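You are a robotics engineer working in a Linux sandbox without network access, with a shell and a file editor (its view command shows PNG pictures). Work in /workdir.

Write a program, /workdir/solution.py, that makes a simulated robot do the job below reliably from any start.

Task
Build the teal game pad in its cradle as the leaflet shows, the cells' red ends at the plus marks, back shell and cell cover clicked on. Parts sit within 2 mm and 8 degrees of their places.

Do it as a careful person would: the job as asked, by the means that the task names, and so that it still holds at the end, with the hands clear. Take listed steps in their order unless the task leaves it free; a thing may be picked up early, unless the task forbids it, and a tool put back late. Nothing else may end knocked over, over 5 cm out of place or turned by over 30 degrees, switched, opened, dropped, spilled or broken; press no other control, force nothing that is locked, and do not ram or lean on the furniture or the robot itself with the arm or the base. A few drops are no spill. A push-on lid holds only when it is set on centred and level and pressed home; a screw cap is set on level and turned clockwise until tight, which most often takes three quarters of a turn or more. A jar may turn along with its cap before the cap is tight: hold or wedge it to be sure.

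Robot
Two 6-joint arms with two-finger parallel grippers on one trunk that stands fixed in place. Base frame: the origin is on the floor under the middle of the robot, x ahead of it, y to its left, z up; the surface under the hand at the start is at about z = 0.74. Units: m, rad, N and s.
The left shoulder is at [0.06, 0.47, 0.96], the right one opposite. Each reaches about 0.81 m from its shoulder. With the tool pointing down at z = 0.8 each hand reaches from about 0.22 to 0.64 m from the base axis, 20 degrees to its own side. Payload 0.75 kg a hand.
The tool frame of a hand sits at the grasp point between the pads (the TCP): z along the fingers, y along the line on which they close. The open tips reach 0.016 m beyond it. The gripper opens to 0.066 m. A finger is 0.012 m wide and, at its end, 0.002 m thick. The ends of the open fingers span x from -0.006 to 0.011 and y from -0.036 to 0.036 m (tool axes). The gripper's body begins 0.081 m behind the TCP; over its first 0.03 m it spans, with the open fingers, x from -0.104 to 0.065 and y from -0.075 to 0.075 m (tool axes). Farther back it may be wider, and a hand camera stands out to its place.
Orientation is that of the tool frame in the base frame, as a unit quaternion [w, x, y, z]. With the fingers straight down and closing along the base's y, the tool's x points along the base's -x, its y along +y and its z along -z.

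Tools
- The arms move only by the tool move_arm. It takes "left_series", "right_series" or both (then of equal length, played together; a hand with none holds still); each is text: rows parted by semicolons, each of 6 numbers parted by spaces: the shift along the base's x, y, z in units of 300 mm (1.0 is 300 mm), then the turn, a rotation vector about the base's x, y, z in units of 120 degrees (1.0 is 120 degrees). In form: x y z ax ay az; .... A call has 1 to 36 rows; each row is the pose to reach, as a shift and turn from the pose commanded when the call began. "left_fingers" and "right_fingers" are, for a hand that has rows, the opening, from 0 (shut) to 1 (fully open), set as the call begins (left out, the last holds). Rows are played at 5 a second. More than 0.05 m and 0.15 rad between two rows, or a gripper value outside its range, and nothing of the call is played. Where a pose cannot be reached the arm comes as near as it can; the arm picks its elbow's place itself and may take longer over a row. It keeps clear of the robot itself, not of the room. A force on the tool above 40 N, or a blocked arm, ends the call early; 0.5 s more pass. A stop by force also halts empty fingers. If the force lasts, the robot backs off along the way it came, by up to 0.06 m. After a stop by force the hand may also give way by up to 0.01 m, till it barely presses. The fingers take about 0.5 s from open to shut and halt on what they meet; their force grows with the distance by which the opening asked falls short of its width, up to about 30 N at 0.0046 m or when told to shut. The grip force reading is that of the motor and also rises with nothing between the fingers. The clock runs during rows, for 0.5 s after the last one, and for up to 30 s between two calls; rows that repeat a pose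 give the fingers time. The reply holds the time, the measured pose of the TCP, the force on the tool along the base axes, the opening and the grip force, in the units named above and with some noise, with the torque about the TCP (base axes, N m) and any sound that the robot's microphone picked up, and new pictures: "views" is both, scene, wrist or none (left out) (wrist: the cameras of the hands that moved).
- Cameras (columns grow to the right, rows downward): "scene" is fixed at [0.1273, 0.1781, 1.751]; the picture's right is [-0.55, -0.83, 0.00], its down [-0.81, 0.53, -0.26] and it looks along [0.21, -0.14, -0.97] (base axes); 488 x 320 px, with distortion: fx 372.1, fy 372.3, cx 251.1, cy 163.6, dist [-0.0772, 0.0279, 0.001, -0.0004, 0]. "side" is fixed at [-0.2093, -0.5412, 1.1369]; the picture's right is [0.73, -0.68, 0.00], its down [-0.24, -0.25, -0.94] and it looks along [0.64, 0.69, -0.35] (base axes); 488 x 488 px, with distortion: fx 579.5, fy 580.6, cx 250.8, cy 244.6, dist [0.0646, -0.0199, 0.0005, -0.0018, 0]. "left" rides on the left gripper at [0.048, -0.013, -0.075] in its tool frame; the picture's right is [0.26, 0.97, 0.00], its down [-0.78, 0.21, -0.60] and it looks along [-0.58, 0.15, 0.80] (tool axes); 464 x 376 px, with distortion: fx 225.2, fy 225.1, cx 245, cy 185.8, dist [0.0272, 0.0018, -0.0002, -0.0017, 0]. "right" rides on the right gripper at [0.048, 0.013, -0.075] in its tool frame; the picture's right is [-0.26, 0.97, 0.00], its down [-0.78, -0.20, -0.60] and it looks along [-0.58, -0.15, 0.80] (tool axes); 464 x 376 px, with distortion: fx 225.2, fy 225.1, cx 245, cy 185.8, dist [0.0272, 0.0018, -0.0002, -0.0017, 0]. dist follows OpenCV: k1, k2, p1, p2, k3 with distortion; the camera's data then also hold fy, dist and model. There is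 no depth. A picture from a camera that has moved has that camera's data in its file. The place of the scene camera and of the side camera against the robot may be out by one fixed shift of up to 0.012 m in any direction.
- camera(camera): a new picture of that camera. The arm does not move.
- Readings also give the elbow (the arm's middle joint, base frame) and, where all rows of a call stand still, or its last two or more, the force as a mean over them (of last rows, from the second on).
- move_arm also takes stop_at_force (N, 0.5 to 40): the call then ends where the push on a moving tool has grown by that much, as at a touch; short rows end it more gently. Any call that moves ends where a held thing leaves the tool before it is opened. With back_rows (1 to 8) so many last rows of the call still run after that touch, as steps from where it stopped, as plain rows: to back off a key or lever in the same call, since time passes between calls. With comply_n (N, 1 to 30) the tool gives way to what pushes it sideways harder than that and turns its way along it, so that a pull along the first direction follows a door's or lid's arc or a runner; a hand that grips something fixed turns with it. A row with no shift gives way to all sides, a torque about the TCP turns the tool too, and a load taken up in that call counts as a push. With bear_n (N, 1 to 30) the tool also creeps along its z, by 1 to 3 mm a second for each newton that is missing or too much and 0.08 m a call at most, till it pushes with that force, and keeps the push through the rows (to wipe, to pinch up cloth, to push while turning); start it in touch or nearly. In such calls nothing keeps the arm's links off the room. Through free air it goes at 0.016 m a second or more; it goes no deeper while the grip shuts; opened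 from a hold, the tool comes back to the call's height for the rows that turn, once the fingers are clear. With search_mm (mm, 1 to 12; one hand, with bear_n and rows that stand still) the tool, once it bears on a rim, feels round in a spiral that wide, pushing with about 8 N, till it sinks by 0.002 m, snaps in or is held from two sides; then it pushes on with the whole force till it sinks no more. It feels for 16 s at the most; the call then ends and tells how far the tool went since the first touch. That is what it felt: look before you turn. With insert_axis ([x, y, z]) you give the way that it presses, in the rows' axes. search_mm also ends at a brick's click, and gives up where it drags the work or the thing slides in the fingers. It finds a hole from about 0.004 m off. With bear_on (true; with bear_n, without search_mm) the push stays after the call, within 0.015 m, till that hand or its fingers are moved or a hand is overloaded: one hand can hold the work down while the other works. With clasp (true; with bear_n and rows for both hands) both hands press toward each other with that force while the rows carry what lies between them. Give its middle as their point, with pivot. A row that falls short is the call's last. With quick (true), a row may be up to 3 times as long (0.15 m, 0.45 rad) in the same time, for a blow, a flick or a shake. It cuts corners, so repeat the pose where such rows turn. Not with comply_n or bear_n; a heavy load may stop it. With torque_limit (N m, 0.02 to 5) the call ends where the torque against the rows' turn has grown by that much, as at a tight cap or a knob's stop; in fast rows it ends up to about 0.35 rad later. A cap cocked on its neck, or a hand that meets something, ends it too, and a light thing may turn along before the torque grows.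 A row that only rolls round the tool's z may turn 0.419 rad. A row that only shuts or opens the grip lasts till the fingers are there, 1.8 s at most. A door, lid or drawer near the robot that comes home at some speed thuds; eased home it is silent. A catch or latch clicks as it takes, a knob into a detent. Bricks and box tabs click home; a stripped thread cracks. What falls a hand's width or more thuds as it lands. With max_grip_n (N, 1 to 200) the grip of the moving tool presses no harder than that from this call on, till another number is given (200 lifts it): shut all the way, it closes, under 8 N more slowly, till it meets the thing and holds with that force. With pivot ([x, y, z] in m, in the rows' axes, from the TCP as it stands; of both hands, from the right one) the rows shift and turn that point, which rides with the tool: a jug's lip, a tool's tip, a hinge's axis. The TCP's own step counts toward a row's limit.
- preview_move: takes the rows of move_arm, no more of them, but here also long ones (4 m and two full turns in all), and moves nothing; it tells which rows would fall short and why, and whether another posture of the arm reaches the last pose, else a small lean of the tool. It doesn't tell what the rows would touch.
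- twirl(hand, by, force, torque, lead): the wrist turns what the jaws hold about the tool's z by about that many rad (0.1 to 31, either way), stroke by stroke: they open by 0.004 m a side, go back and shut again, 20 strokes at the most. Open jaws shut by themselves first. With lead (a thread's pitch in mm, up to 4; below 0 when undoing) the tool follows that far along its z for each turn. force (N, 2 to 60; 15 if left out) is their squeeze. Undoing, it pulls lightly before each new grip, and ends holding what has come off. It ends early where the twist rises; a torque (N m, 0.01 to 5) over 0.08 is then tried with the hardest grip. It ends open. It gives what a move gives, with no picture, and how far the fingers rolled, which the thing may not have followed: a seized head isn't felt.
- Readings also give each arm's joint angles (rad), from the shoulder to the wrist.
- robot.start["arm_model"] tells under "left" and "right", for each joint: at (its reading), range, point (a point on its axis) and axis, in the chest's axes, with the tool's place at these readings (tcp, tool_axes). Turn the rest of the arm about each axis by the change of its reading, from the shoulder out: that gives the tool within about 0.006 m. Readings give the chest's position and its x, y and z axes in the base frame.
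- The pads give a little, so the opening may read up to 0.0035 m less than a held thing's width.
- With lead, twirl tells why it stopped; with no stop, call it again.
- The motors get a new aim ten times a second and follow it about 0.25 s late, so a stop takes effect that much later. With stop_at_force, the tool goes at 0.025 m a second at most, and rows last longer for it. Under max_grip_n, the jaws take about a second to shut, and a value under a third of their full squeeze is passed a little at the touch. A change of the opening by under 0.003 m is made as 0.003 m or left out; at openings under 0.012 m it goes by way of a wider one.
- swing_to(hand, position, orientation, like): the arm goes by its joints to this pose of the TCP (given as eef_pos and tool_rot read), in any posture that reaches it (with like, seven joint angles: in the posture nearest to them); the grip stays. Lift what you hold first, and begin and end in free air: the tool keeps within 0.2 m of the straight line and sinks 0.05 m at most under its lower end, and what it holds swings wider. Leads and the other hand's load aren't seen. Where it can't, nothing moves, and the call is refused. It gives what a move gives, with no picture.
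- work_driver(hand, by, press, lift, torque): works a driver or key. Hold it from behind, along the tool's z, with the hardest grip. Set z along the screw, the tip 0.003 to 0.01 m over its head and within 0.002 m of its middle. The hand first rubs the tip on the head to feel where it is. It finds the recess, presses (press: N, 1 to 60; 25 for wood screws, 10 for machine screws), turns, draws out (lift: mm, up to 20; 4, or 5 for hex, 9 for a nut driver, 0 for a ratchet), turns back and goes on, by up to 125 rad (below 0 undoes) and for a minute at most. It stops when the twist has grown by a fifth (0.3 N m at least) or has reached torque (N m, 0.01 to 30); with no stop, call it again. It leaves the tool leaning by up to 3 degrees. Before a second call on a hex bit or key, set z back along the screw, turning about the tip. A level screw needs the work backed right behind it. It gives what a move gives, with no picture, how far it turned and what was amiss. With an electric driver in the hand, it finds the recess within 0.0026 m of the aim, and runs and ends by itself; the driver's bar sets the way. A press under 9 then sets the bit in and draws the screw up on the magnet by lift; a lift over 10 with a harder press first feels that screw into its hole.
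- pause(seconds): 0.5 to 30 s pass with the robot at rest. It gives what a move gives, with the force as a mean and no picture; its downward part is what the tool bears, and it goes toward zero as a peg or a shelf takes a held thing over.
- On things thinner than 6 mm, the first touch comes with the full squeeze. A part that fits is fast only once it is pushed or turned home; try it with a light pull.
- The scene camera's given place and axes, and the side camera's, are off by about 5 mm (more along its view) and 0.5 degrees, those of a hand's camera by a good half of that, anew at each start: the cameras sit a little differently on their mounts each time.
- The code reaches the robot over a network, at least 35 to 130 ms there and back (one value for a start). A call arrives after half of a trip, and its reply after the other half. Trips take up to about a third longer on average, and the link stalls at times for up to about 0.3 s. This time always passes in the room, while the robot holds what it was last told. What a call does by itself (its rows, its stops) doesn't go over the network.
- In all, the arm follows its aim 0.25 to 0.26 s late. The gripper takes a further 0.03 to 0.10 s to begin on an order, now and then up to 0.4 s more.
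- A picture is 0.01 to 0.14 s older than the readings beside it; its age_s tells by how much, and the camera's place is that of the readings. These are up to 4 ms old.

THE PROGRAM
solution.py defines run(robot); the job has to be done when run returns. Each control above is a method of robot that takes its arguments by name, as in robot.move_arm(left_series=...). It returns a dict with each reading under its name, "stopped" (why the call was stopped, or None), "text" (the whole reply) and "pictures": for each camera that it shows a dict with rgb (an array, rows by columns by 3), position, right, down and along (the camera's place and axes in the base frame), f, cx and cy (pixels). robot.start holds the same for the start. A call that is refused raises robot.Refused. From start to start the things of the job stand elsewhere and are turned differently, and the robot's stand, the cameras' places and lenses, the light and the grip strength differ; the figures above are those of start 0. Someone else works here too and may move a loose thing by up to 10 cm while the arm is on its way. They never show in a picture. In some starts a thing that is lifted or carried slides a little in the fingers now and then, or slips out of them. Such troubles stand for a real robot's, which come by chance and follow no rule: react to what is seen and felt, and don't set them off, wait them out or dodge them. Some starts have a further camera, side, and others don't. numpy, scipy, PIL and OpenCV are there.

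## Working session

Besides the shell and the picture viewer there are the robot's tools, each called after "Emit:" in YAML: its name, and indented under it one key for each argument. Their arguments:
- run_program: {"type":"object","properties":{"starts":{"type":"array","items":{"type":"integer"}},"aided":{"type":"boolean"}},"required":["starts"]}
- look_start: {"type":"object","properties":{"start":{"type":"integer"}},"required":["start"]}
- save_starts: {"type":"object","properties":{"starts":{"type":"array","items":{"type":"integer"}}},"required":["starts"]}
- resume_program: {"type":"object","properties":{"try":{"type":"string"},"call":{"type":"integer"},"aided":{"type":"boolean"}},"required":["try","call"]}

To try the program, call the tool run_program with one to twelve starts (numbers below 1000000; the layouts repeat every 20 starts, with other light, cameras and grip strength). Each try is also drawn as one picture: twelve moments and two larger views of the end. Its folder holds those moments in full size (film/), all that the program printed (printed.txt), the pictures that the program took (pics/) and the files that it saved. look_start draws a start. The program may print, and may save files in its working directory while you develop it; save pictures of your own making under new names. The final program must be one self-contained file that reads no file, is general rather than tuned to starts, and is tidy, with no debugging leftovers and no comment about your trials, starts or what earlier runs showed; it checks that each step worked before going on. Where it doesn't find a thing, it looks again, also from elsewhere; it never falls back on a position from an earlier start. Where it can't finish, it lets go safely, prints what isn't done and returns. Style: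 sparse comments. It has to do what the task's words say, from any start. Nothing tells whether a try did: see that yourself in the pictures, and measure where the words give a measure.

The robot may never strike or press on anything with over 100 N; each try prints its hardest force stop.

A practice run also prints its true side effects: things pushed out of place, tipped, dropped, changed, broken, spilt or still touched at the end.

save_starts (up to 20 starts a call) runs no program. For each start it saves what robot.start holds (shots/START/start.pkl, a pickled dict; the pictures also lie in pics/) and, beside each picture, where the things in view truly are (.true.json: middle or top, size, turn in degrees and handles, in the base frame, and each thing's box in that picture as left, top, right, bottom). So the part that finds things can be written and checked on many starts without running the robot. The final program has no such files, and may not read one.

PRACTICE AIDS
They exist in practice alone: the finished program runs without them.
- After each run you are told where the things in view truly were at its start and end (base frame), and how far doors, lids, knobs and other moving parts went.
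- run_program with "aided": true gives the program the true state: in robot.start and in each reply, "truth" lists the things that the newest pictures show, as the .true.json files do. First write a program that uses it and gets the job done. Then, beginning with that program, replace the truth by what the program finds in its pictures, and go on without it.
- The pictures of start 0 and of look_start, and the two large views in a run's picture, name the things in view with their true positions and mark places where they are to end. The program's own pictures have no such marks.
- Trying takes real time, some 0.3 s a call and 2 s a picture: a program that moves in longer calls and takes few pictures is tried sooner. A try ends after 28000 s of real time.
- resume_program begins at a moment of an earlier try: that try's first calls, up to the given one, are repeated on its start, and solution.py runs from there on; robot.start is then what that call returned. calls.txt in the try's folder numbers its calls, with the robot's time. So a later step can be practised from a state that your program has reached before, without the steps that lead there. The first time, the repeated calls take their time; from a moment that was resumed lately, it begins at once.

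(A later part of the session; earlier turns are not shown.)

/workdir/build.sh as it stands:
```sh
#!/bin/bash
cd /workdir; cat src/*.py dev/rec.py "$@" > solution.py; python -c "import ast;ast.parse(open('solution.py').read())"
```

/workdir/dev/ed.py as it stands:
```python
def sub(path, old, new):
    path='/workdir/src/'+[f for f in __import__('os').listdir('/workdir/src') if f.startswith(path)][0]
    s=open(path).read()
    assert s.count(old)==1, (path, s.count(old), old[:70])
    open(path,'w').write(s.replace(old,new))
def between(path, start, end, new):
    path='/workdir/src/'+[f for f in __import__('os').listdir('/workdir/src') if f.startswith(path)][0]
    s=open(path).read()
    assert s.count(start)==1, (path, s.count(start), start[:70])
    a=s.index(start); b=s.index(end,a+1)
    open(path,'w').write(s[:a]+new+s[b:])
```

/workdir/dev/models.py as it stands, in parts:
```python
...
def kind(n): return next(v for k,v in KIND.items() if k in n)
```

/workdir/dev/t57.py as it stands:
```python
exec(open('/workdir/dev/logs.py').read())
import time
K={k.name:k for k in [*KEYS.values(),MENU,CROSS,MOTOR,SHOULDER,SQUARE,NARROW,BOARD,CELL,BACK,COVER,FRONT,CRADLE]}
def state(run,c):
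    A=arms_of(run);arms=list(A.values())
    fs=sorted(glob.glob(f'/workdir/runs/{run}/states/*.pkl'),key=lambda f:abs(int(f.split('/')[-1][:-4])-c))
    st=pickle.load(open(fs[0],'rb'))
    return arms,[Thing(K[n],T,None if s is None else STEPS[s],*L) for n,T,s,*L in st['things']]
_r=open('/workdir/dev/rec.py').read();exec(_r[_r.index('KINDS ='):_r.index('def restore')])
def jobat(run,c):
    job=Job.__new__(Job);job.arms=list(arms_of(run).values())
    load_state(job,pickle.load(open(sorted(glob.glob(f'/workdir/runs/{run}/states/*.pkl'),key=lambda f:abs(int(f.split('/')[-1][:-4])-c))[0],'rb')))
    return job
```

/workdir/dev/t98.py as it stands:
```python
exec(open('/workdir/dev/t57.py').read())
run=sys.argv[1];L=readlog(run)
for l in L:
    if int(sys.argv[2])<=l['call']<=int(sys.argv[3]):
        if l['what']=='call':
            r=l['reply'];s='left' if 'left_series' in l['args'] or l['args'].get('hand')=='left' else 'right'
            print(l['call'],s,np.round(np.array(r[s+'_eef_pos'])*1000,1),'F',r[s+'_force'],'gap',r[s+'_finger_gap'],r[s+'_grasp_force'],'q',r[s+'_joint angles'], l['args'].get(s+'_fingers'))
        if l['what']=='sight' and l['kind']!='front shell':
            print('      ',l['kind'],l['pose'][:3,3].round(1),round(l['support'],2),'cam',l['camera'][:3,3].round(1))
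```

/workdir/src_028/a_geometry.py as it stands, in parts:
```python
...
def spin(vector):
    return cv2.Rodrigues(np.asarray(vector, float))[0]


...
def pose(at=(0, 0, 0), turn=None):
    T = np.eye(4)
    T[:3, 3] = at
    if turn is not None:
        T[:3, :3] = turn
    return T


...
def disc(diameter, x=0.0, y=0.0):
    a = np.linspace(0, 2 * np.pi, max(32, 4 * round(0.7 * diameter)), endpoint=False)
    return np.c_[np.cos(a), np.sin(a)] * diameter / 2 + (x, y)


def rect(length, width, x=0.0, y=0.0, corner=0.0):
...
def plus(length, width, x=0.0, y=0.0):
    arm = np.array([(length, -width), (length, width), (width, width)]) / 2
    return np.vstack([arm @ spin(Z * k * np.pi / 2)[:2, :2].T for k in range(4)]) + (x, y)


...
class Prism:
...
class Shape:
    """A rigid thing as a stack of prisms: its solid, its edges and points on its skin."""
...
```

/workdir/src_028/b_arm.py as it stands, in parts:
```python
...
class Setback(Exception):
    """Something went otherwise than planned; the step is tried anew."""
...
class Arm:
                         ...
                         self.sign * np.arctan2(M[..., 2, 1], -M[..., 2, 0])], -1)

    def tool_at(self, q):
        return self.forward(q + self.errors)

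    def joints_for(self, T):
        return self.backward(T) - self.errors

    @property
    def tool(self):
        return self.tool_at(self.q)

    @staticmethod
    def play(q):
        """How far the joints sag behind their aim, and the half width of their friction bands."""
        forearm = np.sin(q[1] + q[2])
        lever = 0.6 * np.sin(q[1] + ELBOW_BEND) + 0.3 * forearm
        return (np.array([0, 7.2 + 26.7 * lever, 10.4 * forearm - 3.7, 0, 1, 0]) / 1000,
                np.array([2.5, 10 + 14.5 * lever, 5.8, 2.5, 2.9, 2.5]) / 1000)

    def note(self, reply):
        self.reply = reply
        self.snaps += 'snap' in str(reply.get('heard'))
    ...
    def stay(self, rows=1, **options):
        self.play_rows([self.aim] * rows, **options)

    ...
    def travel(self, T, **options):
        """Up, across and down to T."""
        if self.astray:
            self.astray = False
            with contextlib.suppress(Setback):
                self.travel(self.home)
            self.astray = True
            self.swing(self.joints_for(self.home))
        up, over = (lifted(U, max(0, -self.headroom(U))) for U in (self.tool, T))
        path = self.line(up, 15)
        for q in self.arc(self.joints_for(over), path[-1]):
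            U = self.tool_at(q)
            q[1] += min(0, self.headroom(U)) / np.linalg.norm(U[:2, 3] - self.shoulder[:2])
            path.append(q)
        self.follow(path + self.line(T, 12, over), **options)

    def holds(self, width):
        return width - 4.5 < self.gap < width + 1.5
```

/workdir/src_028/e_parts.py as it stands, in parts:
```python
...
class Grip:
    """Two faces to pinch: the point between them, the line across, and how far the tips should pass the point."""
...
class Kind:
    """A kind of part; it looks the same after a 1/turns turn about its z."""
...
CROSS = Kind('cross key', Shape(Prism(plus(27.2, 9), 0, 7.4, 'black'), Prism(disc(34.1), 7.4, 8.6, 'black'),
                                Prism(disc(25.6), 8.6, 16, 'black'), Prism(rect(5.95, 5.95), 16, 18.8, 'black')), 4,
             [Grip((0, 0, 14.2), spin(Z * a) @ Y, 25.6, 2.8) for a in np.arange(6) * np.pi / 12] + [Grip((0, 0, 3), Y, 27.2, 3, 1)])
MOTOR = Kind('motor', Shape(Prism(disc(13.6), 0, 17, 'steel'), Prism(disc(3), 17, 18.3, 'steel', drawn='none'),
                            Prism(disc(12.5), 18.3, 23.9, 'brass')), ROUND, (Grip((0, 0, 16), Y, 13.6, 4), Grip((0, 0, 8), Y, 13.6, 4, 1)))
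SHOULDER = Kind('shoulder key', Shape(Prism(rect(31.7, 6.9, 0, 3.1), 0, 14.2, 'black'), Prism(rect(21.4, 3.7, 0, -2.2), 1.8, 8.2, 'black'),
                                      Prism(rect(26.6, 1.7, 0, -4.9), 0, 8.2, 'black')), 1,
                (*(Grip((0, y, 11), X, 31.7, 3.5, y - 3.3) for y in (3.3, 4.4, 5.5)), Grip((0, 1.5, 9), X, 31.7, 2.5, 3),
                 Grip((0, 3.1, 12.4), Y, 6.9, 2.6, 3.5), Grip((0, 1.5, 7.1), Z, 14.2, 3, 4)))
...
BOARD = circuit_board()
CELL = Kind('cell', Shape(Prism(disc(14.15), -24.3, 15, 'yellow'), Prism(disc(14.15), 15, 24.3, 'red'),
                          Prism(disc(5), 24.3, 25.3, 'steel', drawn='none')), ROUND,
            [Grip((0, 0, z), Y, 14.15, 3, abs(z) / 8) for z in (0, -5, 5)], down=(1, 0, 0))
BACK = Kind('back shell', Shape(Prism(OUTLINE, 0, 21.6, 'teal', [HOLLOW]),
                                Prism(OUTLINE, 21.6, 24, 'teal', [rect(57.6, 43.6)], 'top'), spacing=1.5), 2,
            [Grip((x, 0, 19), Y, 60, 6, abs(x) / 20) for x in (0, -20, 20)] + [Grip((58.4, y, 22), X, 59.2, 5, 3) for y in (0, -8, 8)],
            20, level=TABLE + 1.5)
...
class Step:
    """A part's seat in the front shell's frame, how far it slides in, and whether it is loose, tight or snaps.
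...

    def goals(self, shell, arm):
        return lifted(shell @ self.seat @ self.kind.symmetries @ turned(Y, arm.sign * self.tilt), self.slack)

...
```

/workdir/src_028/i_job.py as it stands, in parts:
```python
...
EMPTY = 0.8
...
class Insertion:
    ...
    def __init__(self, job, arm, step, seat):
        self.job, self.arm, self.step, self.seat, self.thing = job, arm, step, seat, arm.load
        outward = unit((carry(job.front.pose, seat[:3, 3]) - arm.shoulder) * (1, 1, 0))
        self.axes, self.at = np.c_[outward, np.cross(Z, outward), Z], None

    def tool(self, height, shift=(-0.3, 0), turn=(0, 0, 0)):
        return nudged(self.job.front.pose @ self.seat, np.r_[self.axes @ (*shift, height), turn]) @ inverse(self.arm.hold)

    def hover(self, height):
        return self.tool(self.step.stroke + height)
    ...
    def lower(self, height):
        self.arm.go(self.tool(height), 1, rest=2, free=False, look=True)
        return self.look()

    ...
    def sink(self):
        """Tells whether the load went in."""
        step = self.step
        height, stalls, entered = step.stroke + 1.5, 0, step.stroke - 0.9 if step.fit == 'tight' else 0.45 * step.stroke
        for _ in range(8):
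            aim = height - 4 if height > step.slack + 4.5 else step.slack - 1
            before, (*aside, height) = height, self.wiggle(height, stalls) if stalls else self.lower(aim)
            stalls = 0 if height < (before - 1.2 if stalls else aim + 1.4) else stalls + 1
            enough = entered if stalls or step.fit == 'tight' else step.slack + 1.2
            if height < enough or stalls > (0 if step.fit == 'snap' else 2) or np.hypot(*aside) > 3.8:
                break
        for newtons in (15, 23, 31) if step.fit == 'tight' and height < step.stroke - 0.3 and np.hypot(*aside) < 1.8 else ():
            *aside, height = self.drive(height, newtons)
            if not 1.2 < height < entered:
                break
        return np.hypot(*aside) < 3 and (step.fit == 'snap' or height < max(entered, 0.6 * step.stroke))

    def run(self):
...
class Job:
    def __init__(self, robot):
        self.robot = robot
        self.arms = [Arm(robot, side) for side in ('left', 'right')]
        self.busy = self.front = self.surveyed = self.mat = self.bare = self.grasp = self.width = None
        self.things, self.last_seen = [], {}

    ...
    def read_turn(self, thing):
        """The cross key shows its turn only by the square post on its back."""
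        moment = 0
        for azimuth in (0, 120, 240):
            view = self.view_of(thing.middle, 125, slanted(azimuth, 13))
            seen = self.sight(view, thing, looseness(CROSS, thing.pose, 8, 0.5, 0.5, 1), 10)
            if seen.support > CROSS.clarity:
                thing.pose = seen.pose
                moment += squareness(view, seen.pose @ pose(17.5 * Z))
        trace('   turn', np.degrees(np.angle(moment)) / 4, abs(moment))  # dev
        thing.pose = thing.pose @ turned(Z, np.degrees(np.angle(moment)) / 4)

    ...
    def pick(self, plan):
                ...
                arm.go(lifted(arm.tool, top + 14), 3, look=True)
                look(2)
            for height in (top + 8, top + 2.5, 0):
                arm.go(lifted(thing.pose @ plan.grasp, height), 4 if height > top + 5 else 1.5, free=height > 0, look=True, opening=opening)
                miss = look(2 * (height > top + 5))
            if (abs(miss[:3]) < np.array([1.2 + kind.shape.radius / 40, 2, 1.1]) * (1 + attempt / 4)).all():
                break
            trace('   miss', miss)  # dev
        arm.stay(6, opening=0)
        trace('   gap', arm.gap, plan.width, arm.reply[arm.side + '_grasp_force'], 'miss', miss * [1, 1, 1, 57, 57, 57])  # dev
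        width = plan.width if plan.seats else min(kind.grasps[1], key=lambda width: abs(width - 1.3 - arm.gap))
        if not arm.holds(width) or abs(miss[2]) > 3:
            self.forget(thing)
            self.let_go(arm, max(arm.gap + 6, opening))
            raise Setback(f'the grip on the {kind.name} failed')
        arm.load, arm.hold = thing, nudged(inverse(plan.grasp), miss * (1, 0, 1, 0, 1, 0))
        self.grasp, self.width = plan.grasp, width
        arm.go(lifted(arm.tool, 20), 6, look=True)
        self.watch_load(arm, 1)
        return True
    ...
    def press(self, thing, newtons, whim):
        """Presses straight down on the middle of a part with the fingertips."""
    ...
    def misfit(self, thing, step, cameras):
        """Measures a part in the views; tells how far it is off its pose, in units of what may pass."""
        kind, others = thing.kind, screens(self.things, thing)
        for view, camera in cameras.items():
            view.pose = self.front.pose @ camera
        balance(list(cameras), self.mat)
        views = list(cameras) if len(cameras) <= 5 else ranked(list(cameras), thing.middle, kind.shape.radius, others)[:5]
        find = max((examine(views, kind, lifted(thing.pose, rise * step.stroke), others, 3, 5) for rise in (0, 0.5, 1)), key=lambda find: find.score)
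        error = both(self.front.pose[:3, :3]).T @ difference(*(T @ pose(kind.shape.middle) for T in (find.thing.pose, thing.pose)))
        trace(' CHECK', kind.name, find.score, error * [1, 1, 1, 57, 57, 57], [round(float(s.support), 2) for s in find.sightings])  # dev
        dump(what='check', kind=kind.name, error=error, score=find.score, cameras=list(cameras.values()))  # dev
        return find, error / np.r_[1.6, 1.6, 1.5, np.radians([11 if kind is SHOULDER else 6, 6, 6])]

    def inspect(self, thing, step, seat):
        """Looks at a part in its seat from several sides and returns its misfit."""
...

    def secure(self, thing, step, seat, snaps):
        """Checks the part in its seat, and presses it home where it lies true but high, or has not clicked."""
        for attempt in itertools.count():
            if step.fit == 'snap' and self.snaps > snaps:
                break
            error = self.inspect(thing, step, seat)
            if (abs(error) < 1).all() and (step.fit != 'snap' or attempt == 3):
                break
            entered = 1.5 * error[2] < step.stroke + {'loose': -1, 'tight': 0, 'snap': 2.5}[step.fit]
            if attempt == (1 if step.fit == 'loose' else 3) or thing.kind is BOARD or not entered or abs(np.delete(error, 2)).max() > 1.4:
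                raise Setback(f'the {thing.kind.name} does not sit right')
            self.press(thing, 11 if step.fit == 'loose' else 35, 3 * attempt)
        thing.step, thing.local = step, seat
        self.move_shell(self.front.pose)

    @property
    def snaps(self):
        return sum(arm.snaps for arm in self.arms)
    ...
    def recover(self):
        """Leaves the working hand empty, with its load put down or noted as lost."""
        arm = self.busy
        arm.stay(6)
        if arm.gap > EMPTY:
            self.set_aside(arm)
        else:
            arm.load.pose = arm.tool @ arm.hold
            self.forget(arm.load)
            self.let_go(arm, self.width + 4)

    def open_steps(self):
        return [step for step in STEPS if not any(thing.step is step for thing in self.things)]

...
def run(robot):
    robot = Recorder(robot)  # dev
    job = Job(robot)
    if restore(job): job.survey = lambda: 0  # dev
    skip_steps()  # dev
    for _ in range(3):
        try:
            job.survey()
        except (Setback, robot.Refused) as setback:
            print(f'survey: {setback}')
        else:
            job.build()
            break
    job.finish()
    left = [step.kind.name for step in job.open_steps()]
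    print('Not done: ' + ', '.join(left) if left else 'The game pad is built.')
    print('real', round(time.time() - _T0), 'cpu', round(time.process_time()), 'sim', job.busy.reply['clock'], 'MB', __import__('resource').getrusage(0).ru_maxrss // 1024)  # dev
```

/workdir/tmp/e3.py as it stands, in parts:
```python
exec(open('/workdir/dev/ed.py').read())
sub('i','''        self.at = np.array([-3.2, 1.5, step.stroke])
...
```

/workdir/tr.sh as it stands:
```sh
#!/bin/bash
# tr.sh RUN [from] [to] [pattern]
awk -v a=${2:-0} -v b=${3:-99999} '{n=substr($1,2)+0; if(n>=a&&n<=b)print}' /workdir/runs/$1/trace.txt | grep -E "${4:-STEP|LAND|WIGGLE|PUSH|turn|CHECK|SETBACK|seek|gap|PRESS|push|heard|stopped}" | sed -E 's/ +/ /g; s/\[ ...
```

```bash
cd /workdir && for r in 028_start81 028_start85 028_start67 028_start66; do echo == $r; n=$(grep "STEP back" runs/$r/trace.txt | grep -m1 seat | sed -E 's/\[([0-9]+)\].*/\1/'); W=135 ./tr.sh $r $n 9999 "STEP|LOWER|WIGGLE|RUN back|CHECK|PRESS|heard|SETB|gap|blocked"; done
```

```text
== 028_start81
[576] CHECK board 0.69 [-0.67 -0.19 -0.06 0.69 -0.14 -0.58] [0.72, 0.64, 0.74, 0.75, 0.67]
[576] CHECK motor 0.67 [0.04 -0.35 0.19 0.05 -0.27 0.01] [0.63, 0.71, 0.66, 0.74]
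[576] CHECK motor 0.66 [-0.13 -1. -0.03 -1.25 -2.41 0.01] [0.68, 0.63, 0.63, 0.68, 0.72]
[576] STEP back shell right 2.04 seat lean 18.0 17.7 [361.12 -195.14 752.] width 60.0 True at [-1.85 0. 13.29]
[586] gap 59.5 60.0 17.8 miss [0.13 0.4 0.92 0.04 0.19 -0.05]
[588] RUN back shell [-36.01 38.54 28.37 2.18 -0.03 0.28] [-1.72 -0.48 0.5]
[589] RUN back shell [-0.13 -1.58 28.43 0.68 0.07 -1.42] [2.03 -0.46 1.3]
[590] RUN back shell [2.29 -0.66 9.63 -0.19 0.42 -0.42] [-12.1 1.47 0.5]
[591] RUN back shell [-0.04 0.87 7.66 1.1 -0.14 0.2] [13.02 -1.58 -2.5]
[592] RUN back shell [0.43 1.32 6.97 0.6 -0.07 0.61] [-11.11 0.21 2.6]
[593] LOWER back shell [2.93 -0.03 5.89 1.29 -0.56 -0.44] [-4.87 0.32 5.]
[598] CHECK back shell 0.58 [-1.87 0. 1.97 1.17 -0.39 0.69] [0.86, 0.66, 0.81]
[601] CHECK back shell 0.72 [-2.05 0.85 1.82 0.39 -0.71 0.46] [0.86, 0.66, 0.46, 0.87, 0.72]
[605] PRESS back shell left 24.0 1.99
[618] CHECK back shell 0.67 [-2.61 0.09 2.02 -0.32 0.22 0.56] [0.87, 0.65, 0.69]
[621] CHECK back shell 0.8 [-2.84 -0.18 1.43 -0.29 0.47 0.5] [0.87, 0.65, 0.69, 0.9, 0.81]
[621] SETBACK the back shell does not sit right
[621] STEP back shell right 2.34 seat lean 24.48 24.01 [476.16 -4.51 778.93] width 60.0 True at [2.44 0. 13.52]
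[631] gap 59.5 60.0 17.5 miss [1.51 -0.02 -1.07 -0.24 0.14 -0.07]
[633] RUN back shell [-36.67 38.44 24.26 -0.03 0.22 -0.06] [3.29 0.68 1.7]
[634] RUN back shell [-0.64 1.53 24.57 -0.01 0.07 -0.2] [-8.65 1.09 0.1]
[635] RUN back shell [-0.12 0.45 13.91 -0.12 0.27 -0.16] [-9.74 0.51 0.7]
[636] RUN back shell [2.47 -0.48 12.6 0.42 -0.39 -0.15] [2.05 -1.38 2.]
[637] RUN back shell [0.34 -1.14 5.63 0.3 -0.24 0.03] [-1.58 -0.34 2.6]
[638] LOWER back shell [2.07 0.49 5.49 0.15 -0.36 0.08] [-6.14 -0.95 5.8]
[643] CHECK back shell 0.66 [-0.86 2.22 1.75 2.65 0.28 0.17] [0.47, 0.78, 0.81]
[646] CHECK back shell 0.73 [-1.17 1.76 3.12 2.58 0.12 0.09] [0.47, 0.78, 0.82, 0.86, 0.67]
[650] PRESS back shell left 24.0 1.99
[663] CHECK back shell 0.67 [0.21 -0.4 2.05 -1.49 -0.37 -0.25] [0.85, 0.66, 0.66]
[667] PRESS back shell right 20.0 1.68
[671] {'heard': 'snap'}
[673] STEP cover left 4.39 seat lean 17.52 17.53 [402.17 175.38 745.28] width 49 True at [-0.65 0. 5.]
[679] gap 48.1 49 17.9 miss [-1.47 1.01 0.65 -0.24 -0.28 -0.35]
[685] LOWER cover [-0.1 0.7 3.12 0.03 0.17 -0.08] [-0.07 -0.08 -1.5]
[690] CHECK cover 0.68 [-0.23 0.23 2.37 0.89 -0.31 -0.86] [0.87, 0.84, 0.84]
[694] PRESS cover left 20.0 1.68
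[697] {'heard': 'snap'}
== 028_start85
[521] CHECK board 0.7 [-0.37 0.27 -0.25 0.91 0.08 -0.31] [0.72, 0.77, 0.71, 0.69, 0.66]
[521] CHECK motor 0.63 [0.07 -0.31 -0.46 -0.9 -1.21 0.01] [0.67, 0.67, 0.68, 0.63]
[521] CHECK motor 0.67 [0.69 -0.05 -0.39 0.5 -3.2 -0.] [0.69, 0.72, 0.66, 0.72, 0.71]
[521] STEP back shell right 2.96 seat lean 24.01 23.88 [569.6 -105.06 754.4] width 60.0 True at [-2.44 0. 13.52]
[527] gap 59.2 60.0 18.0 miss [-1.15 -1.32 -0.25 -0.04 0. 0.33]
[529] RUN back shell [-33.39 36.88 26.67 -1.55 -0.02 0.54] [3.83 0.08 0.9]
[530] RUN back shell [-3.02 0.78 25.31 -0.3 0.41 0.14] [-7.05 0.66 1.7]
[531] RUN back shell [0.74 -0.22 14.41 0.39 0.37 0.] [-5.55 -0.41 0.8]
[532] RUN back shell [2.23 -0.52 10.82 0.45 -0.72 0.28] [0.26 -0.44 1.2]
[533] RUN back shell [-1.48 -0.25 3.52 -0.22 -0.23 -0.25] [-3.92 -0.43 2.2]
[534] LOWER back shell [-0.27 0.4 2.21 0.21 0.05 0.01] [-7.8 1.05 2.3]
[539] CHECK back shell 0.66 [-1.15 1.45 2.38 1.73 2.03 -2.02] [0.78, 0.73, 0.65]
[542] CHECK back shell 0.67 [-0.3 2.34 3.95 1.87 1.88 -1.8] [0.78, 0.73, 0.66, 0.78, 0.75]
[542] SETBACK the back shell does not sit right
[542] STEP back shell right 2.35 seat lean 20.0 18.0 [477.09 -7. 781.86] width 60.0 True at [-1.85 0. 13.29]
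[552] gap 59.3 60.0 16.8 miss [-0.19 0.59 0.18 -0.09 0.15 -0.12]
[554] RUN back shell [-36.58 36.49 25.82 -0.38 1.42 0.11] [2.18 -0.19 0.6]
[555] RUN back shell [0.71 -0.72 28.2 0.7 -0.86 -0.44] [2.71 0.28 1.4]
[556] RUN back shell [-0.25 -0.44 12.95 0.38 0.3 -0.26] [-8.61 0.61 1.2]
[557] RUN back shell [0.72 -0.05 8.88 0.24 -0. -0.14] [-8.12 0.51 0.4]
[558] RUN back shell [-0.56 -1.11 4.02 -0.11 -0.79 0.2] [-2.48 0.06 0.5]
[559] LOWER back shell [-0.17 -0.52 2.13 -0.11 -0.25 -0.09] [-6.22 -1.01 3.2]
[564] CHECK back shell 0.64 [-0.28 -0.03 -0.27 -0.24 0.24 -0.18] [0.84, 0.72, 0.62]
[568] PRESS back shell right 20.0 1.68
[571] {'heard': 'snap'}
[573] STEP cover left 3.37 seat lean 23.65 23.92 [361.58 219.17 744.86] width 49 True at [-0.85 0. 5.08]
[575] SETBACK the cover is not where it was
[584] STEP cover left 3.58 seat lean 24.1 23.92 [316.34 287.75 743.91] width 49 True at [0.85 0. 5.08]
[589] gap 48.1 49 17.7 miss [-0.77 -0.31 0.12 -0.13 -0.03 -0.07]
[595] LOWER cover [0.01 0.13 1.55 -0.22 -0.09 0.13] [-8.61 -0.59 4.4]
[600] CHECK cover 0.7 [0.01 0.22 2.74 0.64 0.01 0.33] [0.86, 0.83, 0.89]
[604] PRESS cover left 16.0 1.35
[607] {'heard': 'snap'}
== 028_start67
[573] STEP back shell right 2.27 seat lean 24.0 23.67 [388.76 -249.31 752.] width 60.0 True at [-2.44 0. 13.52]
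[578] gap 59.6 60.0 17.3 miss [1.19 0.13 -0.19 0.11 0.05 -0.26]
[580] RUN back shell [-36.67 37.33 23.23 0.05 -0.06 0.03] [-1.51 -0.25 0.5]
[581] RUN back shell [-3.9 0.31 21.99 -0.12 0.23 -0.22] [-7.61 0.66 1.1]
[582] RUN back shell [3.21 -0.51 15.59 0.25 0.09 -0.14] [-11.56 2. 0.5]
[583] RUN back shell [4.47 0.72 12.95 0.37 -0.27 -0.01] [5.54 -0.88 -0.5]
[584] RUN back shell [3.56 -0.5 10.84 0.41 -0.22 0.18] [11.95 -1.39 0.]
[585] LOWER back shell [2.1 -0.22 10.2 4.43 -1.07 0.65] [-4.17 -0.85 13.2]
[590] CHECK back shell 0.72 [-2.35 0.22 5.67 2.78 0.23 0.16] [0.81, 0.7, 0.76]
[593] CHECK back shell 0.75 [-2.41 0.94 5.25 2.63 0.01 0.18] [0.81, 0.7, 0.76, 0.84, 0.72]
[593] SETBACK the back shell does not sit right
[593] STEP back shell left 2.43 seat lean 24.08 23.95 [471.66 4.65 782.82] width 60.0 True at [2.44 0. 13.52]
[598] gap 59.6 60.0 17.0 miss [-0.14 -0.46 -0.77 0.04 0.04 0.19]
[600] RUN back shell [-35.19 -37.52 25.75 -0.22 1.85 0.92] [0.01 -1.2 1.2]
[601] RUN back shell [1.08 0.3 26.52 0.17 -0.02 0.33] [-3.56 0.19 1.2]
[602] RUN back shell [1.48 -0.1 14.82 -0.27 -0.15 0.1] [1.49 0.03 1.5]
[603] RUN back shell [2.22 -0.48 10.81 -1.52 0.14 -0.14] [4.03 0.19 5.8]
[604] RUN back shell [2.21 -0.98 10.47 -0.98 -0.12 -0.09] [-5.26 -0.84 4.1]
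[605] LOWER back shell [4.31 -1.56 5.37 -1.12 -0.38 -0.01] [-1.34 -0.16 9.9]
[608] RUN back shell [-2.4 -1.52 17.82 0.22 0.66 0.77] [3.38 0.36 -3.2]
[609] RUN back shell [-0.03 0.65 10.06 -0.23 -0.14 -0.23] [-7.86 -1.22 0.8]
[610] RUN back shell [-1.02 -0.33 7.3 -0.01 0.17 -0.35] [-7.12 -0.53 1.]
[611] RUN back shell [-0.46 -0.42 6.17 0.19 0.02 -0.2] [-3.31 -0.29 3.2]
[612] LOWER back shell [0.91 -1.98 5.34 -1.17 0.21 0.18] [-3.17 -0.28 9.1]
[617] CHECK back shell 0.66 [-0.32 0.64 1.86 -0.12 -0.71 0.34] [0.79, 0.6, 0.62]
[621] PRESS back shell left 20.0 1.68
[623] {'heard': 'snap'}
[625] STEP cover left 2.8 seat lean 17.89 17.66 [351.32 277.1 745.14] width 49 True at [-0.65 0. 5.]
[630] gap 48.1 49 17.9 miss [-0.63 -0.84 0.12 0.3 -0.16 0.]
[636] LOWER cover [-0.07 0.45 2.42 0.21 -0.01 -0.03] [-8.86 0.05 4.7]
[641] CHECK cover 0.66 [-0.65 0.25 1.78 0.54 0.12 0.08] [0.81, 0.79, 0.85]
[645] PRESS cover left 16.0 1.35
[650] {'heard': 'snap'}
== 028_start66
[557] CHECK board 0.7 [-0.2 -0.48 -0.6 0.63 -0.07 0.37] [0.71, 0.77, 0.67, 0.74, 0.72]
[557] CHECK motor 0.69 [-0.06 -0.19 -0.14 0.08 -0.57 -0.01] [0.68, 0.73, 0.64, 0.75]
[557] CHECK motor 0.7 [-0.47 -0.07 1.72 -0.71 -1.87 -0.04] [0.69, 0.71, 0.7, 0.75]
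[557] STEP back shell right 1.61 seat lean 18.03 17.93 [495.14 -34.36 755.25] width 60.0 True at [-1.85 0. 13.29]
[567] gap 59.4 60.0 17.9 miss [-1.25 -0.52 0.99 -0.11 0.05 0.02]
[569] SETBACK the right arm stopped: stopped in row 12 (right hand): the held thing left the tool; the commanded pose is now the measur
[578] STEP back shell right 4.45 seat lean 23.96 5.93 [322.29 -15.87 765.08] width 60.0 True at [-0.63 0. 13.03]
[587] gap 4.0 60.0 20.6 miss [-1.01 1.25 -1.11 -0.04 -0.14 -0.14]
[590] SETBACK the grip on the back shell failed
[594] STEP back shell right 0.56 seat lean 5.72 5.93 [295.75 -22.25 753.92] width 60.0 True at [-0.63 0. 13.03]
[600] gap 59.4 60.0 17.8 miss [0.01 0.22 1.07 -0.19 0.34 0.06]
[602] RUN back shell [-26.7 43.15 31.21 0.39 -0.45 0.88] [3.08 0.27 2.7]
[603] RUN back shell [-1.91 -1.23 23.69 -0.55 0.39 -0.57] [-4.77 -0.09 1.3]
[604] RUN back shell [1.51 0.21 13.24 0.18 0.05 -0.25] [2.64 -0.87 1.9]
[605] RUN back shell [1.25 0.23 9.66 0.16 -0.2 0.] [1.36 -0.05 2.6]
[606] RUN back shell [-0.62 -0. 2.28 0.24 -0.35 -0.07] [5.27 0.42 4.6]
[607] LOWER back shell [0.6 0.46 2.31 0.04 -0.28 0.08] [-7.46 -0.21 3.5]
[612] CHECK back shell 0.63 [0.74 -0.9 -0.79 -1.21 0.3 -0.37] [0.8, 0.71, 0.58]
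[616] PRESS back shell right 4.0 0.34
[620] {'heard': 'snap'}
[622] STEP cover left 0.62 seat lean 5.76 6.16 [267.67 196.52 744.47] width 49 True at [-0.31 0. 4.02]
[628] gap 48.2 49 17.4 miss [-0.55 -0.16 0.82 -0.06 -0.08 0.17]
[634] LOWER cover [0.04 0.04 1.57 -0.23 -0.03 0.24] [-6.15 0.9 5.7]
[639] CHECK cover 0.73 [0.2 -0.08 2.74 1.01 0.4 0.93] [0.88, 0.9, 0.9]
[643] PRESS cover left 4.0 0.34
[646] {'heard': 'snap'}
```

```bash
cd /workdir && W=135 ./tr.sh 028_start66 440 557 "STEP|LOWER|WIGGLE|RUN cell|CHECK|PRESS|heard|SETB|gap|blocked|seek"; W=150 ./tr.sh 028_start66 567 594 "STEP|held|see|SETB|gap|heard"; python dev/t98.py 028_start66 567 571 | cut -c1-150
```

```text
[447] gap 12.9 14.15 33.2 miss [-0.51 -0.4 0.85 0.01 -0.28 -0.19]
[449] RUN cell [-2.56 0.01 29.24 0.25 -0.27 0.49] [-1.01 -1.18 1.5]
[450] RUN cell [-0.6 -0.07 17.85 -0.34 0.03 0.21] [-8.05 0.42 0.6]
[451] RUN cell [-0.95 -1.81 11.89 -0.91 0.27 -0.16] [-1.03 -0.1 1.5]
[452] RUN cell [1.83 0.04 10.79 -0.09 0.13 0.1] [6.38 -0.11 -1.3]
[453] LOWER cell [2.47 0.36 8.93 0.73 -0.45 -0.14] [10.1 -0.23 -1.3]
[458] CHECK cell 0.68 [-0.57 -0.23 7.47 0.02 8.4 3.02] [0.73, 0.82, 0.72]
[461] CHECK cell 0.69 [-0.63 -0.34 6.5 0.05 7.81 2.85] [0.74, 0.82, 0.72, 0.66, 0.78]
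[465] PRESS cell left 4.0 0.34
[471] {'heard': 'snap'}
[473] STEP cell left 13.81 seat lean 16.1 16.19 [229.71 70.46 745.67] width 14.15 True at [0.3 0. -0.03]
[478] gap 12.5 14.15 32.8 miss [-0.64 -0.14 -0.1 -0.08 -0.21 0.06]
[480] RUN cell [-0.31 -1.13 28.58 -0.42 0.26 0.26] [-8.71 0.13 0.8]
[481] RUN cell [1.89 0.12 17.5 0.11 -0.28 -0.74] [-2.58 0.23 1.1]
[482] RUN cell [0.46 0.32 13.72 -0.33 0.16 0.04] [1.34 -0.5 1.7]
[483] RUN cell [-0.02 -0.68 9.89 -1. -0.02 0.55] [-0.02 -0.58 1.2]
[484] LOWER cell [0.73 -0.85 7.4 -0.25 -0.06 0.69] [-4.96 1.53 1.1]
[489] CHECK cell 0.71 [-0.9 -0.18 7.32 -0.11 -8.1 0.12] [0.77, 0.83, 0.78]
[493] CHECK cell 0.81 [-0.85 0.04 6.77 -0.12 -8.57 0.02] [0.77, 0.82, 0.78, 0.7, 0.86]
[493] SETBACK the cell does not sit right
[493] STEP cell right 14.0 seat lean 17.31 15.26 [364.34 -2.67 785.25] width 14.15 True at [0.3 0. 0.]
[499] gap 12.5 14.15 33.2 miss [-0.31 -0.54 -0.79 0.13 -0.23 -0.1]
[501] RUN cell [-4.08 -0.82 22.43 -0.95 0.22 -0.27] [4.73 1.53 0.2]
[502] RUN cell [0.85 0.48 20.69 0.02 -0.39 -0.44] [-0.45 -0.41 1.9]
[503] RUN cell [2.66 -0.2 15.89 0.48 -0.3 -0.17] [1.87 0.98 1.2]
[504] RUN cell [0.66 0.94 10.44 0.13 -0.19 -0.12] [-2.31 -0.67 4.]
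[505] LOWER cell [0.34 0.18 7.75 1.85 -0.36 -0.12] [1.98 1.17 5.]
[510] CHECK cell 0.74 [-0.12 -0.62 6.31 -0.06 14.34 2.58] [0.77, 0.77, 0.69]
[513] CHECK cell 0.74 [-0.41 -0.7 6.43 -0.05 15.55 2.96] [0.8, 0.77, 0.69, 0.67, 0.75]
[513] SETBACK the cell does not sit right
[513] STEP cell left 14.99 seat lean 18.17 16.32 [363.69 -2.16 784.97] width 14.15 True at [-0.3 0. 0.03]
[526] gap 12.5 14.15 33.3 miss [-0.96 -0.06 1.47 -0.2 0.29 0.15]
[528] RUN cell [-1.62 -0.44 23.77 2.24 0.11 1.55] [3.54 -0.97 0.2]
[529] RUN cell [-0.78 -0.39 19.61 0.24 0.01 0.06] [7.11 -0.78 -3.6]
[530] RUN cell [-0.61 2.28 14.59 0.32 -0.06 0.15] [-3.5 0.47 1.2]
[531] RUN cell [0.88 0.35 11.35 -0.11 0.15 -0.02] [-1.54 -0.55 2.4]
[532] LOWER cell [0.55 -0.28 8.24 -0.3 0.09 -0.16] [0.68 -0.79 1.7]
[537] CHECK cell 0.62 [-1.03 -0.58 7.85 0.01 -4.06 -1.24] [0.81, 0.81, 0.81]
[541] PRESS cell left 4.0 0.34
[545] {'heard': 'snap'}
[557] CHECK board 0.7 [-0.2 -0.48 -0.6 0.63 -0.07 0.37] [0.71, 0.77, 0.67, 0.74, 0.72]
[557] CHECK motor 0.69 [-0.06 -0.19 -0.14 0.08 -0.57 -0.01] [0.68, 0.73, 0.64, 0.75]
[557] CHECK motor 0.7 [-0.47 -0.07 1.72 -0.71 -1.87 -0.04] [0.69, 0.71, 0.7, 0.75]
[557] STEP back shell right 1.61 seat lean 18.03 17.93 [495.14 -34.36 755.25] width 60.0 True at [-1.85 0. 13.29]
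[567] gap 59.4 60.0 17.9 miss [-1.25 -0.52 0.99 -0.11 0.05 0.02]
[568] held 0.71 376 [-0.02 -0.22 0.1 0.49 -0.06 0.24]
[569] {'stopped': 'stopped in row 12 (right hand): the held thing left the tool; the commanded pose is now the measured one', 'stopped in row 12 (righ
[569] stopped stopped in row 12 (right hand): the held thing left the tool; the commanded pose is now the measured one []
[569] SETBACK the right arm stopped: stopped in row 12 (right hand): the held thing left the tool; the commanded pose is now the measured one
[578] seek back shell 60 0.42@[322. -16. 765.] up0.92
[578] STEP back shell right 4.45 seat lean 23.96 5.93 [322.29 -15.87 765.08] width 60.0 True at [-0.63 0. 13.03]
[579] see 0.65 295 [-0.28 -0.86 -0.33 0.19 -0.39 0.37]
[580] see 0.56 314 [-0.22 -0.14 0.65 -0.47 0.1 -0.56]
[581] see 0.6 338 [-0.39 -0.01 0.53 0.16 0.45 0.06]
[582] see 0.15 353 [0.02 0.43 -0.79 0.23 -0.11 0.57]
[583] see 0.29 327 [1.12 0.03 -0.98 0.22 -0.19 -2.23]
[584] see 0.25 317 [0.97 1.16 -0.84 0.1 -0.18 -0.95]
[585] see 0.28 332 [-0.36 3.36 -0.83 0.46 -0.14 -2.31]
[586] see 0.22 349 [0.31 2.2 -1.37 0.23 -0.02 -1.13]
[587] gap 4.0 60.0 20.6 miss [-1.01 1.25 -1.11 -0.04 -0.14 -0.14]
[590] SETBACK the grip on the back shell failed
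[594] seek back shell 60 0.83@[296. -22. 754.] up1.00
[594] STEP back shell right 0.56 seat lean 5.72 5.93 [295.75 -22.25 753.92] width 60.0 True at [-0.63 0. 13.03]
567 right [491.3 -41.3 765.5] F [-3.1, -3.0, 3.3] gap 0.0594 17.9 q [0.719, 1.091, 0.0, 0.771, 0.215, 1.155, 1.99] 0.0
568 right [493.  -40.5 784.4] F [2.8, 2.7, -3.3] gap 0.0594 17.3 q [0.719, 1.068, 0.0, 0.752, 0.208, 1.196, 2.005] None
       back shell [498.1 -32.5 762.7] 0.71 cam [509.1 -13.5 879.5]
569 right [321.4 -11.1 820. ] F [1.4, 1.8, 0.4] gap 0.031 0.1 q [1.012, 0.628, 0.0, 1.485, 0.154, 0.798, 2.4] None
570 right [320.9 -11.6 819.8] F [0.7, 0.9, -0.1] gap 0.0 0.1 q [1.012, 0.628, 0.0, 1.485, 0.154, 0.801, 2.4] None
571 right [320.9 -11.5 819.9] F [0.8, -0.4, 0.5] gap 0.0 0.0 q [1.012, 0.628, 0.0, 1.485, 0.154, 0.801, 2.4] None
```

```bash
cd /workdir && for f in runs/02[478]_*; do r=$(basename $f); W=400 ./tr.sh $r 0 9999 "(LOWER|WIGGLE) cross" | awk -v r=$r 'BEGIN{printf "%s: ",r}{printf "%s%s/%s ",substr($2,1,1),$7,$NF}END{print ""}'; done; for f in runs/028_*; do r=$(basename $f); W=400 ./tr.sh $r 0 9999 "(LOWER|WIGGLE) (pink|orange|purple|white)" | awk -v r=$r 'BEGIN{printf "%s: ",r}{printf "%s%s ",substr($2,1,1),$7}END{print ""}'; done;  grep -n "cross\|CROSS" src/*.py | grep -v "np.cross\|across" | cut -c1-170; grep -h "slid in" runs/02[78]*/trace.txt
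```

```text
024_start55: 
024_start56: W6.91/-1.7] W3.33/-0.8] 
024_start57: W2.63/-1.] 
024_start58: 
024_start59: 
024_start60: 
024_start73: W2.02/-1.8] 
027_start61: L5.73/1.5] L2.42/1.3] L0.73/1.9] 
027_start62: L4.83/0.8] L3.13/2.7] 
027_start63: L5.18/2.3] L2.15/1.6] L-0.4/1.8] 
027_start64: L2.64/0.1] L-0.82/4.4] 
027_start65: L2.99/4.8] L2.8/11.4] 
027_start70: L6.21/1.7] L3.89/5.9] W-1.31/0.5] 
028_start66: L4.96/1.5] L1.36/1.4] L-0.33/3.2] 
028_start67: L4.75/0.7] L4.5/12.2] W5.05/1.4] W-0.71/0.6] 
028_start74: 
028_start81: L5.11/1.3] L1.25/1.6] L-0.61/3.9] 
028_start85: L4.6/1.5] L-0.88/1.8] 
028_start93: L6.13/4.3] L6.16/5.1] W6.68/3.3] W6.53/4.3] L5.65/1.7] L5.49/10.8] W6.22/1.2] W6.06/1.] L4.8/3.2] L2.96/3.7] 
028_start66: L4.41 L-0.15 L4.68 L0.15 L3.07 L-0.24 L1.86 
028_start67: L6.89 W1. L3.08 L1.71 L3.58 L-0.33 L2.69 L1.01 
028_start74: L4.03 L0.81 L6.16 W0.39 L2.72 L1.95 L3.28 L0.33 
028_start81: L3.29 L0.07 L4.15 L0.92 L1.98 L-0.21 L2.74 L-0.42 
028_start85: L5.21 W5.33 W0.95 L2.34 L0.09 L3.68 L-0. L4.55 L0.18 
028_start93: L3.85 L0.03 L3.23 L0.26 L4.18 L0.56 L2.94 L0.18 
src/d_fingers.py:9:    """The corners of the +y finger's cross section at this z of the tool, with the fingers shut."""
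src/e_parts.py:122:CROSS = Kind('cross key', Shape(Prism(plus(27.2, 9), 0, 7.4, 'black'), Prism(disc(34.1), 7.4, 8.6, 'black'),
src/e_parts.py:171:         *(Step(MENU, pose((x, -10, -5.2)), 5.2) for x in (-12, 12)), Step(CROSS, pose((43, 0, -7.4)), 7.4),
src/e_parts.py:174:         Step(SQUARE, pose((-43, 0, 8.5)), 4.5, hides=(*KEYS.values(), MENU, CROSS, MOTOR, SHOULDER)),
src/h_search.py:129:    prior[3:, 3:] += (kind.turns == ROUND or kind is CROSS) * 1e5 * np.outer(T[:3, 2], T[:3, 2])
src/i_job.py:58:        twist = 0.07 * count if kind is CROSS else min(0.05, 0.7 / kind.shape.radius) * (kind.turns != ROUND)
src/i_job.py:193:        marks = find_parts(views, self.mat, self.things, [[SQUARE, CELL, CROSS, MOTOR, KEYS['pink'], KEYS['purple']]])
src/i_job.py:199:        groups = [[BACK], [BOARD, SQUARE, COVER], [NARROW, CELL, CROSS], [SHOULDER, MOTOR, MENU, *KEYS.values()]]
src/i_job.py:315:        """The cross key shows its turn only by the square post on its back."""
src/i_job.py:319:            seen = self.sight(view, thing, looseness(CROSS, thing.pose, 8, 0.5, 0.5, 1), 10)
src/i_job.py:320:            if seen.support > CROSS.clarity:
src/i_job.py:575:        if step.kind is CROSS and loose[0].sure and loose[0].pose[2, 2] > 0.9:
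[667] SETBACK the shoulder key slid in the fingers
[55] SETBACK the pink key slid in the fingers
[278] SETBACK the cross key slid in the fingers
```

```bash
cd /workdir && python - <<'E'
exec(open('dev/ed.py').read())
between('e',"CROSS = Kind(","MOTOR = Kind(",'''CROSS = Kind('cross key', Shape(Prism(plus(27.2, 9), 0, 6, 'black'), Prism(disc(34.1), 6, 7.1, 'black'),
                                Prism(disc(25.6), 7.1, 14.5, 'black'), Prism(rect(5.95, 5.95), 14.5, 17.3, 'black')), 4,
             [Grip((0, 0, 13), spin(Z * a) @ Y, 25.6, 2.8) for a in np.arange(6) * np.pi / 12] + [Grip((0, 0, 2), Y, 27.2, 3, 1)])
''')
sub('e',"Step(CROSS, pose((43, 0, -7.4)), 7.4)","Step(CROSS, pose((43, 0, -6)), 6)")
sub('i',"pose(17.5 * Z)","pose(16 * Z)")
sub('e','''    def goals(self, shell, arm):''','''    @property
    def margins(self):
        """How far the part may be off its seat."""
        tilts = {SHOULDER: (11, 6), CELL: (6, 7.5)}.get(self.kind, (6, 6))
        return np.r_[1.6, 1.6, 1 if self.fit == 'tight' else 1.5, np.radians([*tilts, 6])]

    def goals(self, shell, arm):''')
sub('i',"return find, error / np.r_[1.6, 1.6, 1.5, np.radians([11 if kind is SHOULDER else 6, 6, 6])]","return find, error / step.margins")
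between('i','    def secure(self','        thing.step, thing.local = step, seat','''    def secure(self, thing, step, seat, snaps):
        """Checks the part in its seat, and presses it home where it lies true but high, or has not clicked."""
        presses, leeway, proud, askew = {'loose': (1, 0.3, -1, 1.4), 'tight': (3, 0.3, 0, 2.2), 'snap': (3, 0, 2.5, 1.4)}[step.fit]
        for attempt in range(presses + 1):
            if step.fit == 'snap' and self.snaps > snaps:
                break
            error = self.inspect(thing, step, seat)
            if (abs(error) < 1 + leeway * attempt).all() and (step.fit != 'snap' or attempt == presses):
                break
            entered = (error * step.margins)[2] < step.stroke + proud and abs(np.delete(error, 2)).max() < askew
            if entered and attempt < presses and thing.kind is not BOARD:
                self.press(thing, 11 if step.fit == 'loose' else 35, 3 * attempt)
            elif entered and step.fit == 'tight':
                self.flaws.append(f'{thing.kind.name} fully home')
            else:
                raise Setback(f'the {thing.kind.name} does not sit right')
''')
sub('i',"self.things, self.last_seen = [], {}","self.things, self.last_seen, self.flaws = [], {}, []")
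sub('i',"left = [step.kind.name for step in job.open_steps()]","left = [step.kind.name for step in job.open_steps()] + job.flaws")
sub('i',"for newtons in (15, 23, 31)","for newtons in (19, 27, 31)")
sub('i','''        arm.stay(6, opening=0)
''','''        with contextlib.suppress(Setback):
            arm.stay(6, opening=0)
''')
sub('i',"if not arm.holds(width) or abs(miss[2]) > 3:","if arm.astray or not arm.holds(width) or abs(miss[2]) > 3:")
sub('i',"        if arm.gap > EMPTY:\n","        if arm.gap > EMPTY and not arm.opening:\n")
sub('i','''        self.axes, self.at = np.c_[outward, np.cross(Z, outward), Z], None

    def tool(self, height, shift=(-0.3, 0), turn=(0, 0, 0)):
        return nudged''','''        self.axes, self.at = np.c_[outward, np.cross(Z, outward), Z], None
        self.bias = (-0.9 if step.kind is BACK else -0.3, 0)

    def tool(self, height, shift=None, turn=(0, 0, 0)):
        shift = self.bias if shift is None else shift
        return nudged''')
sub('i','''        return np.hypot(*aside) < 3 and (step.fit == 'snap' or height < max(entered, 0.6 * step.stroke))
''','''        for _ in range(3 * (step.kind is BACK)):
            if np.hypot(*aside) > 1.3 or height > step.stroke + 1:
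                *aside, height = self.lower(max(height - 3, 0.5))
        return np.hypot(*aside) < 3 and height < (step.stroke + 3 if step.fit == 'snap' else max(entered, 0.6 * step.stroke))
''')
E
sed -i 's/job=Job.__new__(Job);/job=Job.__new__(Job);job.flaws=[];/' dev/t57.py; ./build.sh; cat det.sh; W=135 ./tr.sh 028_start93 225 330 "STEP|LOWER|WIGGLE|RUN cross|CHECK|PRESS|heard|SETB|gap|turn|seek" | head -60
```

```text
cd /workdir; export OMP_NUM_THREADS=1; (python dev/det.py "SETS[0::2]" > tmp/m0.txt 2>&1 &  python dev/det.py "SETS[1::2]" > tmp/m1.txt 2>&1; wait); cat tmp/m0.txt tmp/m1.txt
[225] CHECK menu key 0.7 [0.44 0.26 0.13 -0.11 0.17 0.52] [0.9, 0.93, 0.91]
[225] STEP menu key right 12.5 relay lean 0.24 0.0 [480.02 -161.84 746.95] width 7.35 True at [0. 0. 9.1]
[235] gap 6.1 7.35 32.6 miss [-0.95 -0.37 -0.72 0.29 -0.36 0.24]
[242] STEP menu key left 9.1 seat lean 24.0 23.92 [355.81 -26.33 746.75] width 7.35 True at [-0.49 0. 10.1]
[252] gap 6.1 7.35 33.4 miss [0.85 0.64 -0.21 0.07 0.06 -0.49]
[260] LOWER menu key [0.77 -0.14 4.3 -0.06 -0.03 -0.09] [-4.33 -0.71 3.]
[261] WIGGLE menu key [0.28 -0.19 1.39 0.01 0.17 -0.23] [-14.23 -1.11 4.9]
[262] LOWER menu key [0.26 -0.18 1.31 -0.12 0.18 -0.23] [5.26 1.89 -0.7]
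[267] CHECK menu key 0.67 [-0.21 0.42 -0.48 0.97 -1.21 0.93] [0.77, 0.91, 0.92]
[271] turn -2.67 1.23
[271] STEP cross key right 5.66 seat lean 24.1 24.23 [613.45 -288.69 747.22] width 25.6 True at [0.23 0.39 13.18]
[276] gap 24.3 25.6 32.7 miss [0.01 -0.65 -0.7 -0.19 0.14 0.13]
[278] SETBACK the cross key slid in the fingers
[288] turn 5.51 1.03
[288] STEP cross key right 5.86 seat lean 23.9 24.23 [393.19 -170.46 749.19] width 25.6 True at [0.23 0.39 13.18]
[293] gap 24.3 25.6 32.8 miss [-0.45 0.34 0.6 -0.14 0.18 0.03]
[296] RUN cross key [0.46 -0.54 28.42 0.07 0.05 0.13] [1.84 0.84 1.3]
[297] RUN cross key [-0.21 -0.18 16.03 0.18 0.04 -0.03] [1.91 0.06 1.6]
[298] RUN cross key [0.71 -0.03 12.85 0.12 -0.05 0.25] [-6.79 0.73 1.7]
[299] RUN cross key [-1.78 -0.97 6.78 -0.25 -0.11 0.23] [2.47 -0.65 3.2]
[300] LOWER cross key [0.15 0.09 6.13 0.46 -0.26 0.05] [-3.39 0.44 4.3]
[301] LOWER cross key [0.39 -0.02 6.16 -0.02 -0.04 -0.32] [-14.14 0.9 5.1]
[302] WIGGLE cross key [2.43 0.23 6.68 -0.07 -0.34 0.] [8.55 -0.53 3.3]
[303] WIGGLE cross key [2.15 1.09 6.53 0.33 -0.23 0.14] [6.51 0.12 4.3]
[306] RUN cross key [1.52 -0.33 21.62 0.06 -0.55 -0.01] [10.54 0.03 -2.9]
[307] RUN cross key [-0.9 -0.4 16.71 -0.13 0.05 0.08] [-0.5 -0.21 0.8]
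[308] RUN cross key [-1.19 0.26 12.24 -0.26 0.35 -0.03] [-0.78 -0.35 1.5]
[309] RUN cross key [-1.98 0.59 8.06 -0.2 0.36 0.08] [-1.7 -0.28 1.9]
[310] LOWER cross key [-0. -0.09 5.65 -0.06 -0.09 0.15] [-6.93 -0.12 1.7]
[311] LOWER cross key [0.39 -0.16 5.49 0.15 -0.08 -0.55] [1.77 0.63 10.8]
[312] WIGGLE cross key [2.79 -1.2 6.22 0.16 -0.45 -0.02] [-1.13 0.15 1.2]
[313] WIGGLE cross key [2.16 -0.91 6.06 0.12 -0.47 -0.04] [6.29 -0.52 1.]
[316] RUN cross key [0.08 1.09 20.28 0.1 -0.01 0.07] [7.78 -0.31 -1.4]
[317] RUN cross key [-0.74 -0.9 17.41 -0.07 -0.13 -0.06] [1.7 -0.43 1.5]
[318] RUN cross key [-0.03 -0.58 12.8 0.07 -0.25 -0.04] [-8.77 0.32 1.6]
[319] RUN cross key [-0.04 0.08 9.1 -0.02 -0.03 -0.1] [-8.06 0.17 0.8]
[320] LOWER cross key [-0.18 -0.12 4.8 0.1 0.13 -0.31] [-8.48 0.32 3.2]
[321] LOWER cross key [-0.03 -0.1 2.96 0.09 0.03 -0.58] [-11.38 1.67 3.7]
[326] CHECK cross key 0.61 [-0.04 0.04 -0.97 0.05 -1.62 -0.01] [0.6, 0.68, 0.58]
[326] STEP motor left 0.59 seat lean 5.92 6.34 [361.23 10.41 751.06] width 13.6 True at [0.42 0. 12.02]
[328] SETBACK the motor is not where it was
```

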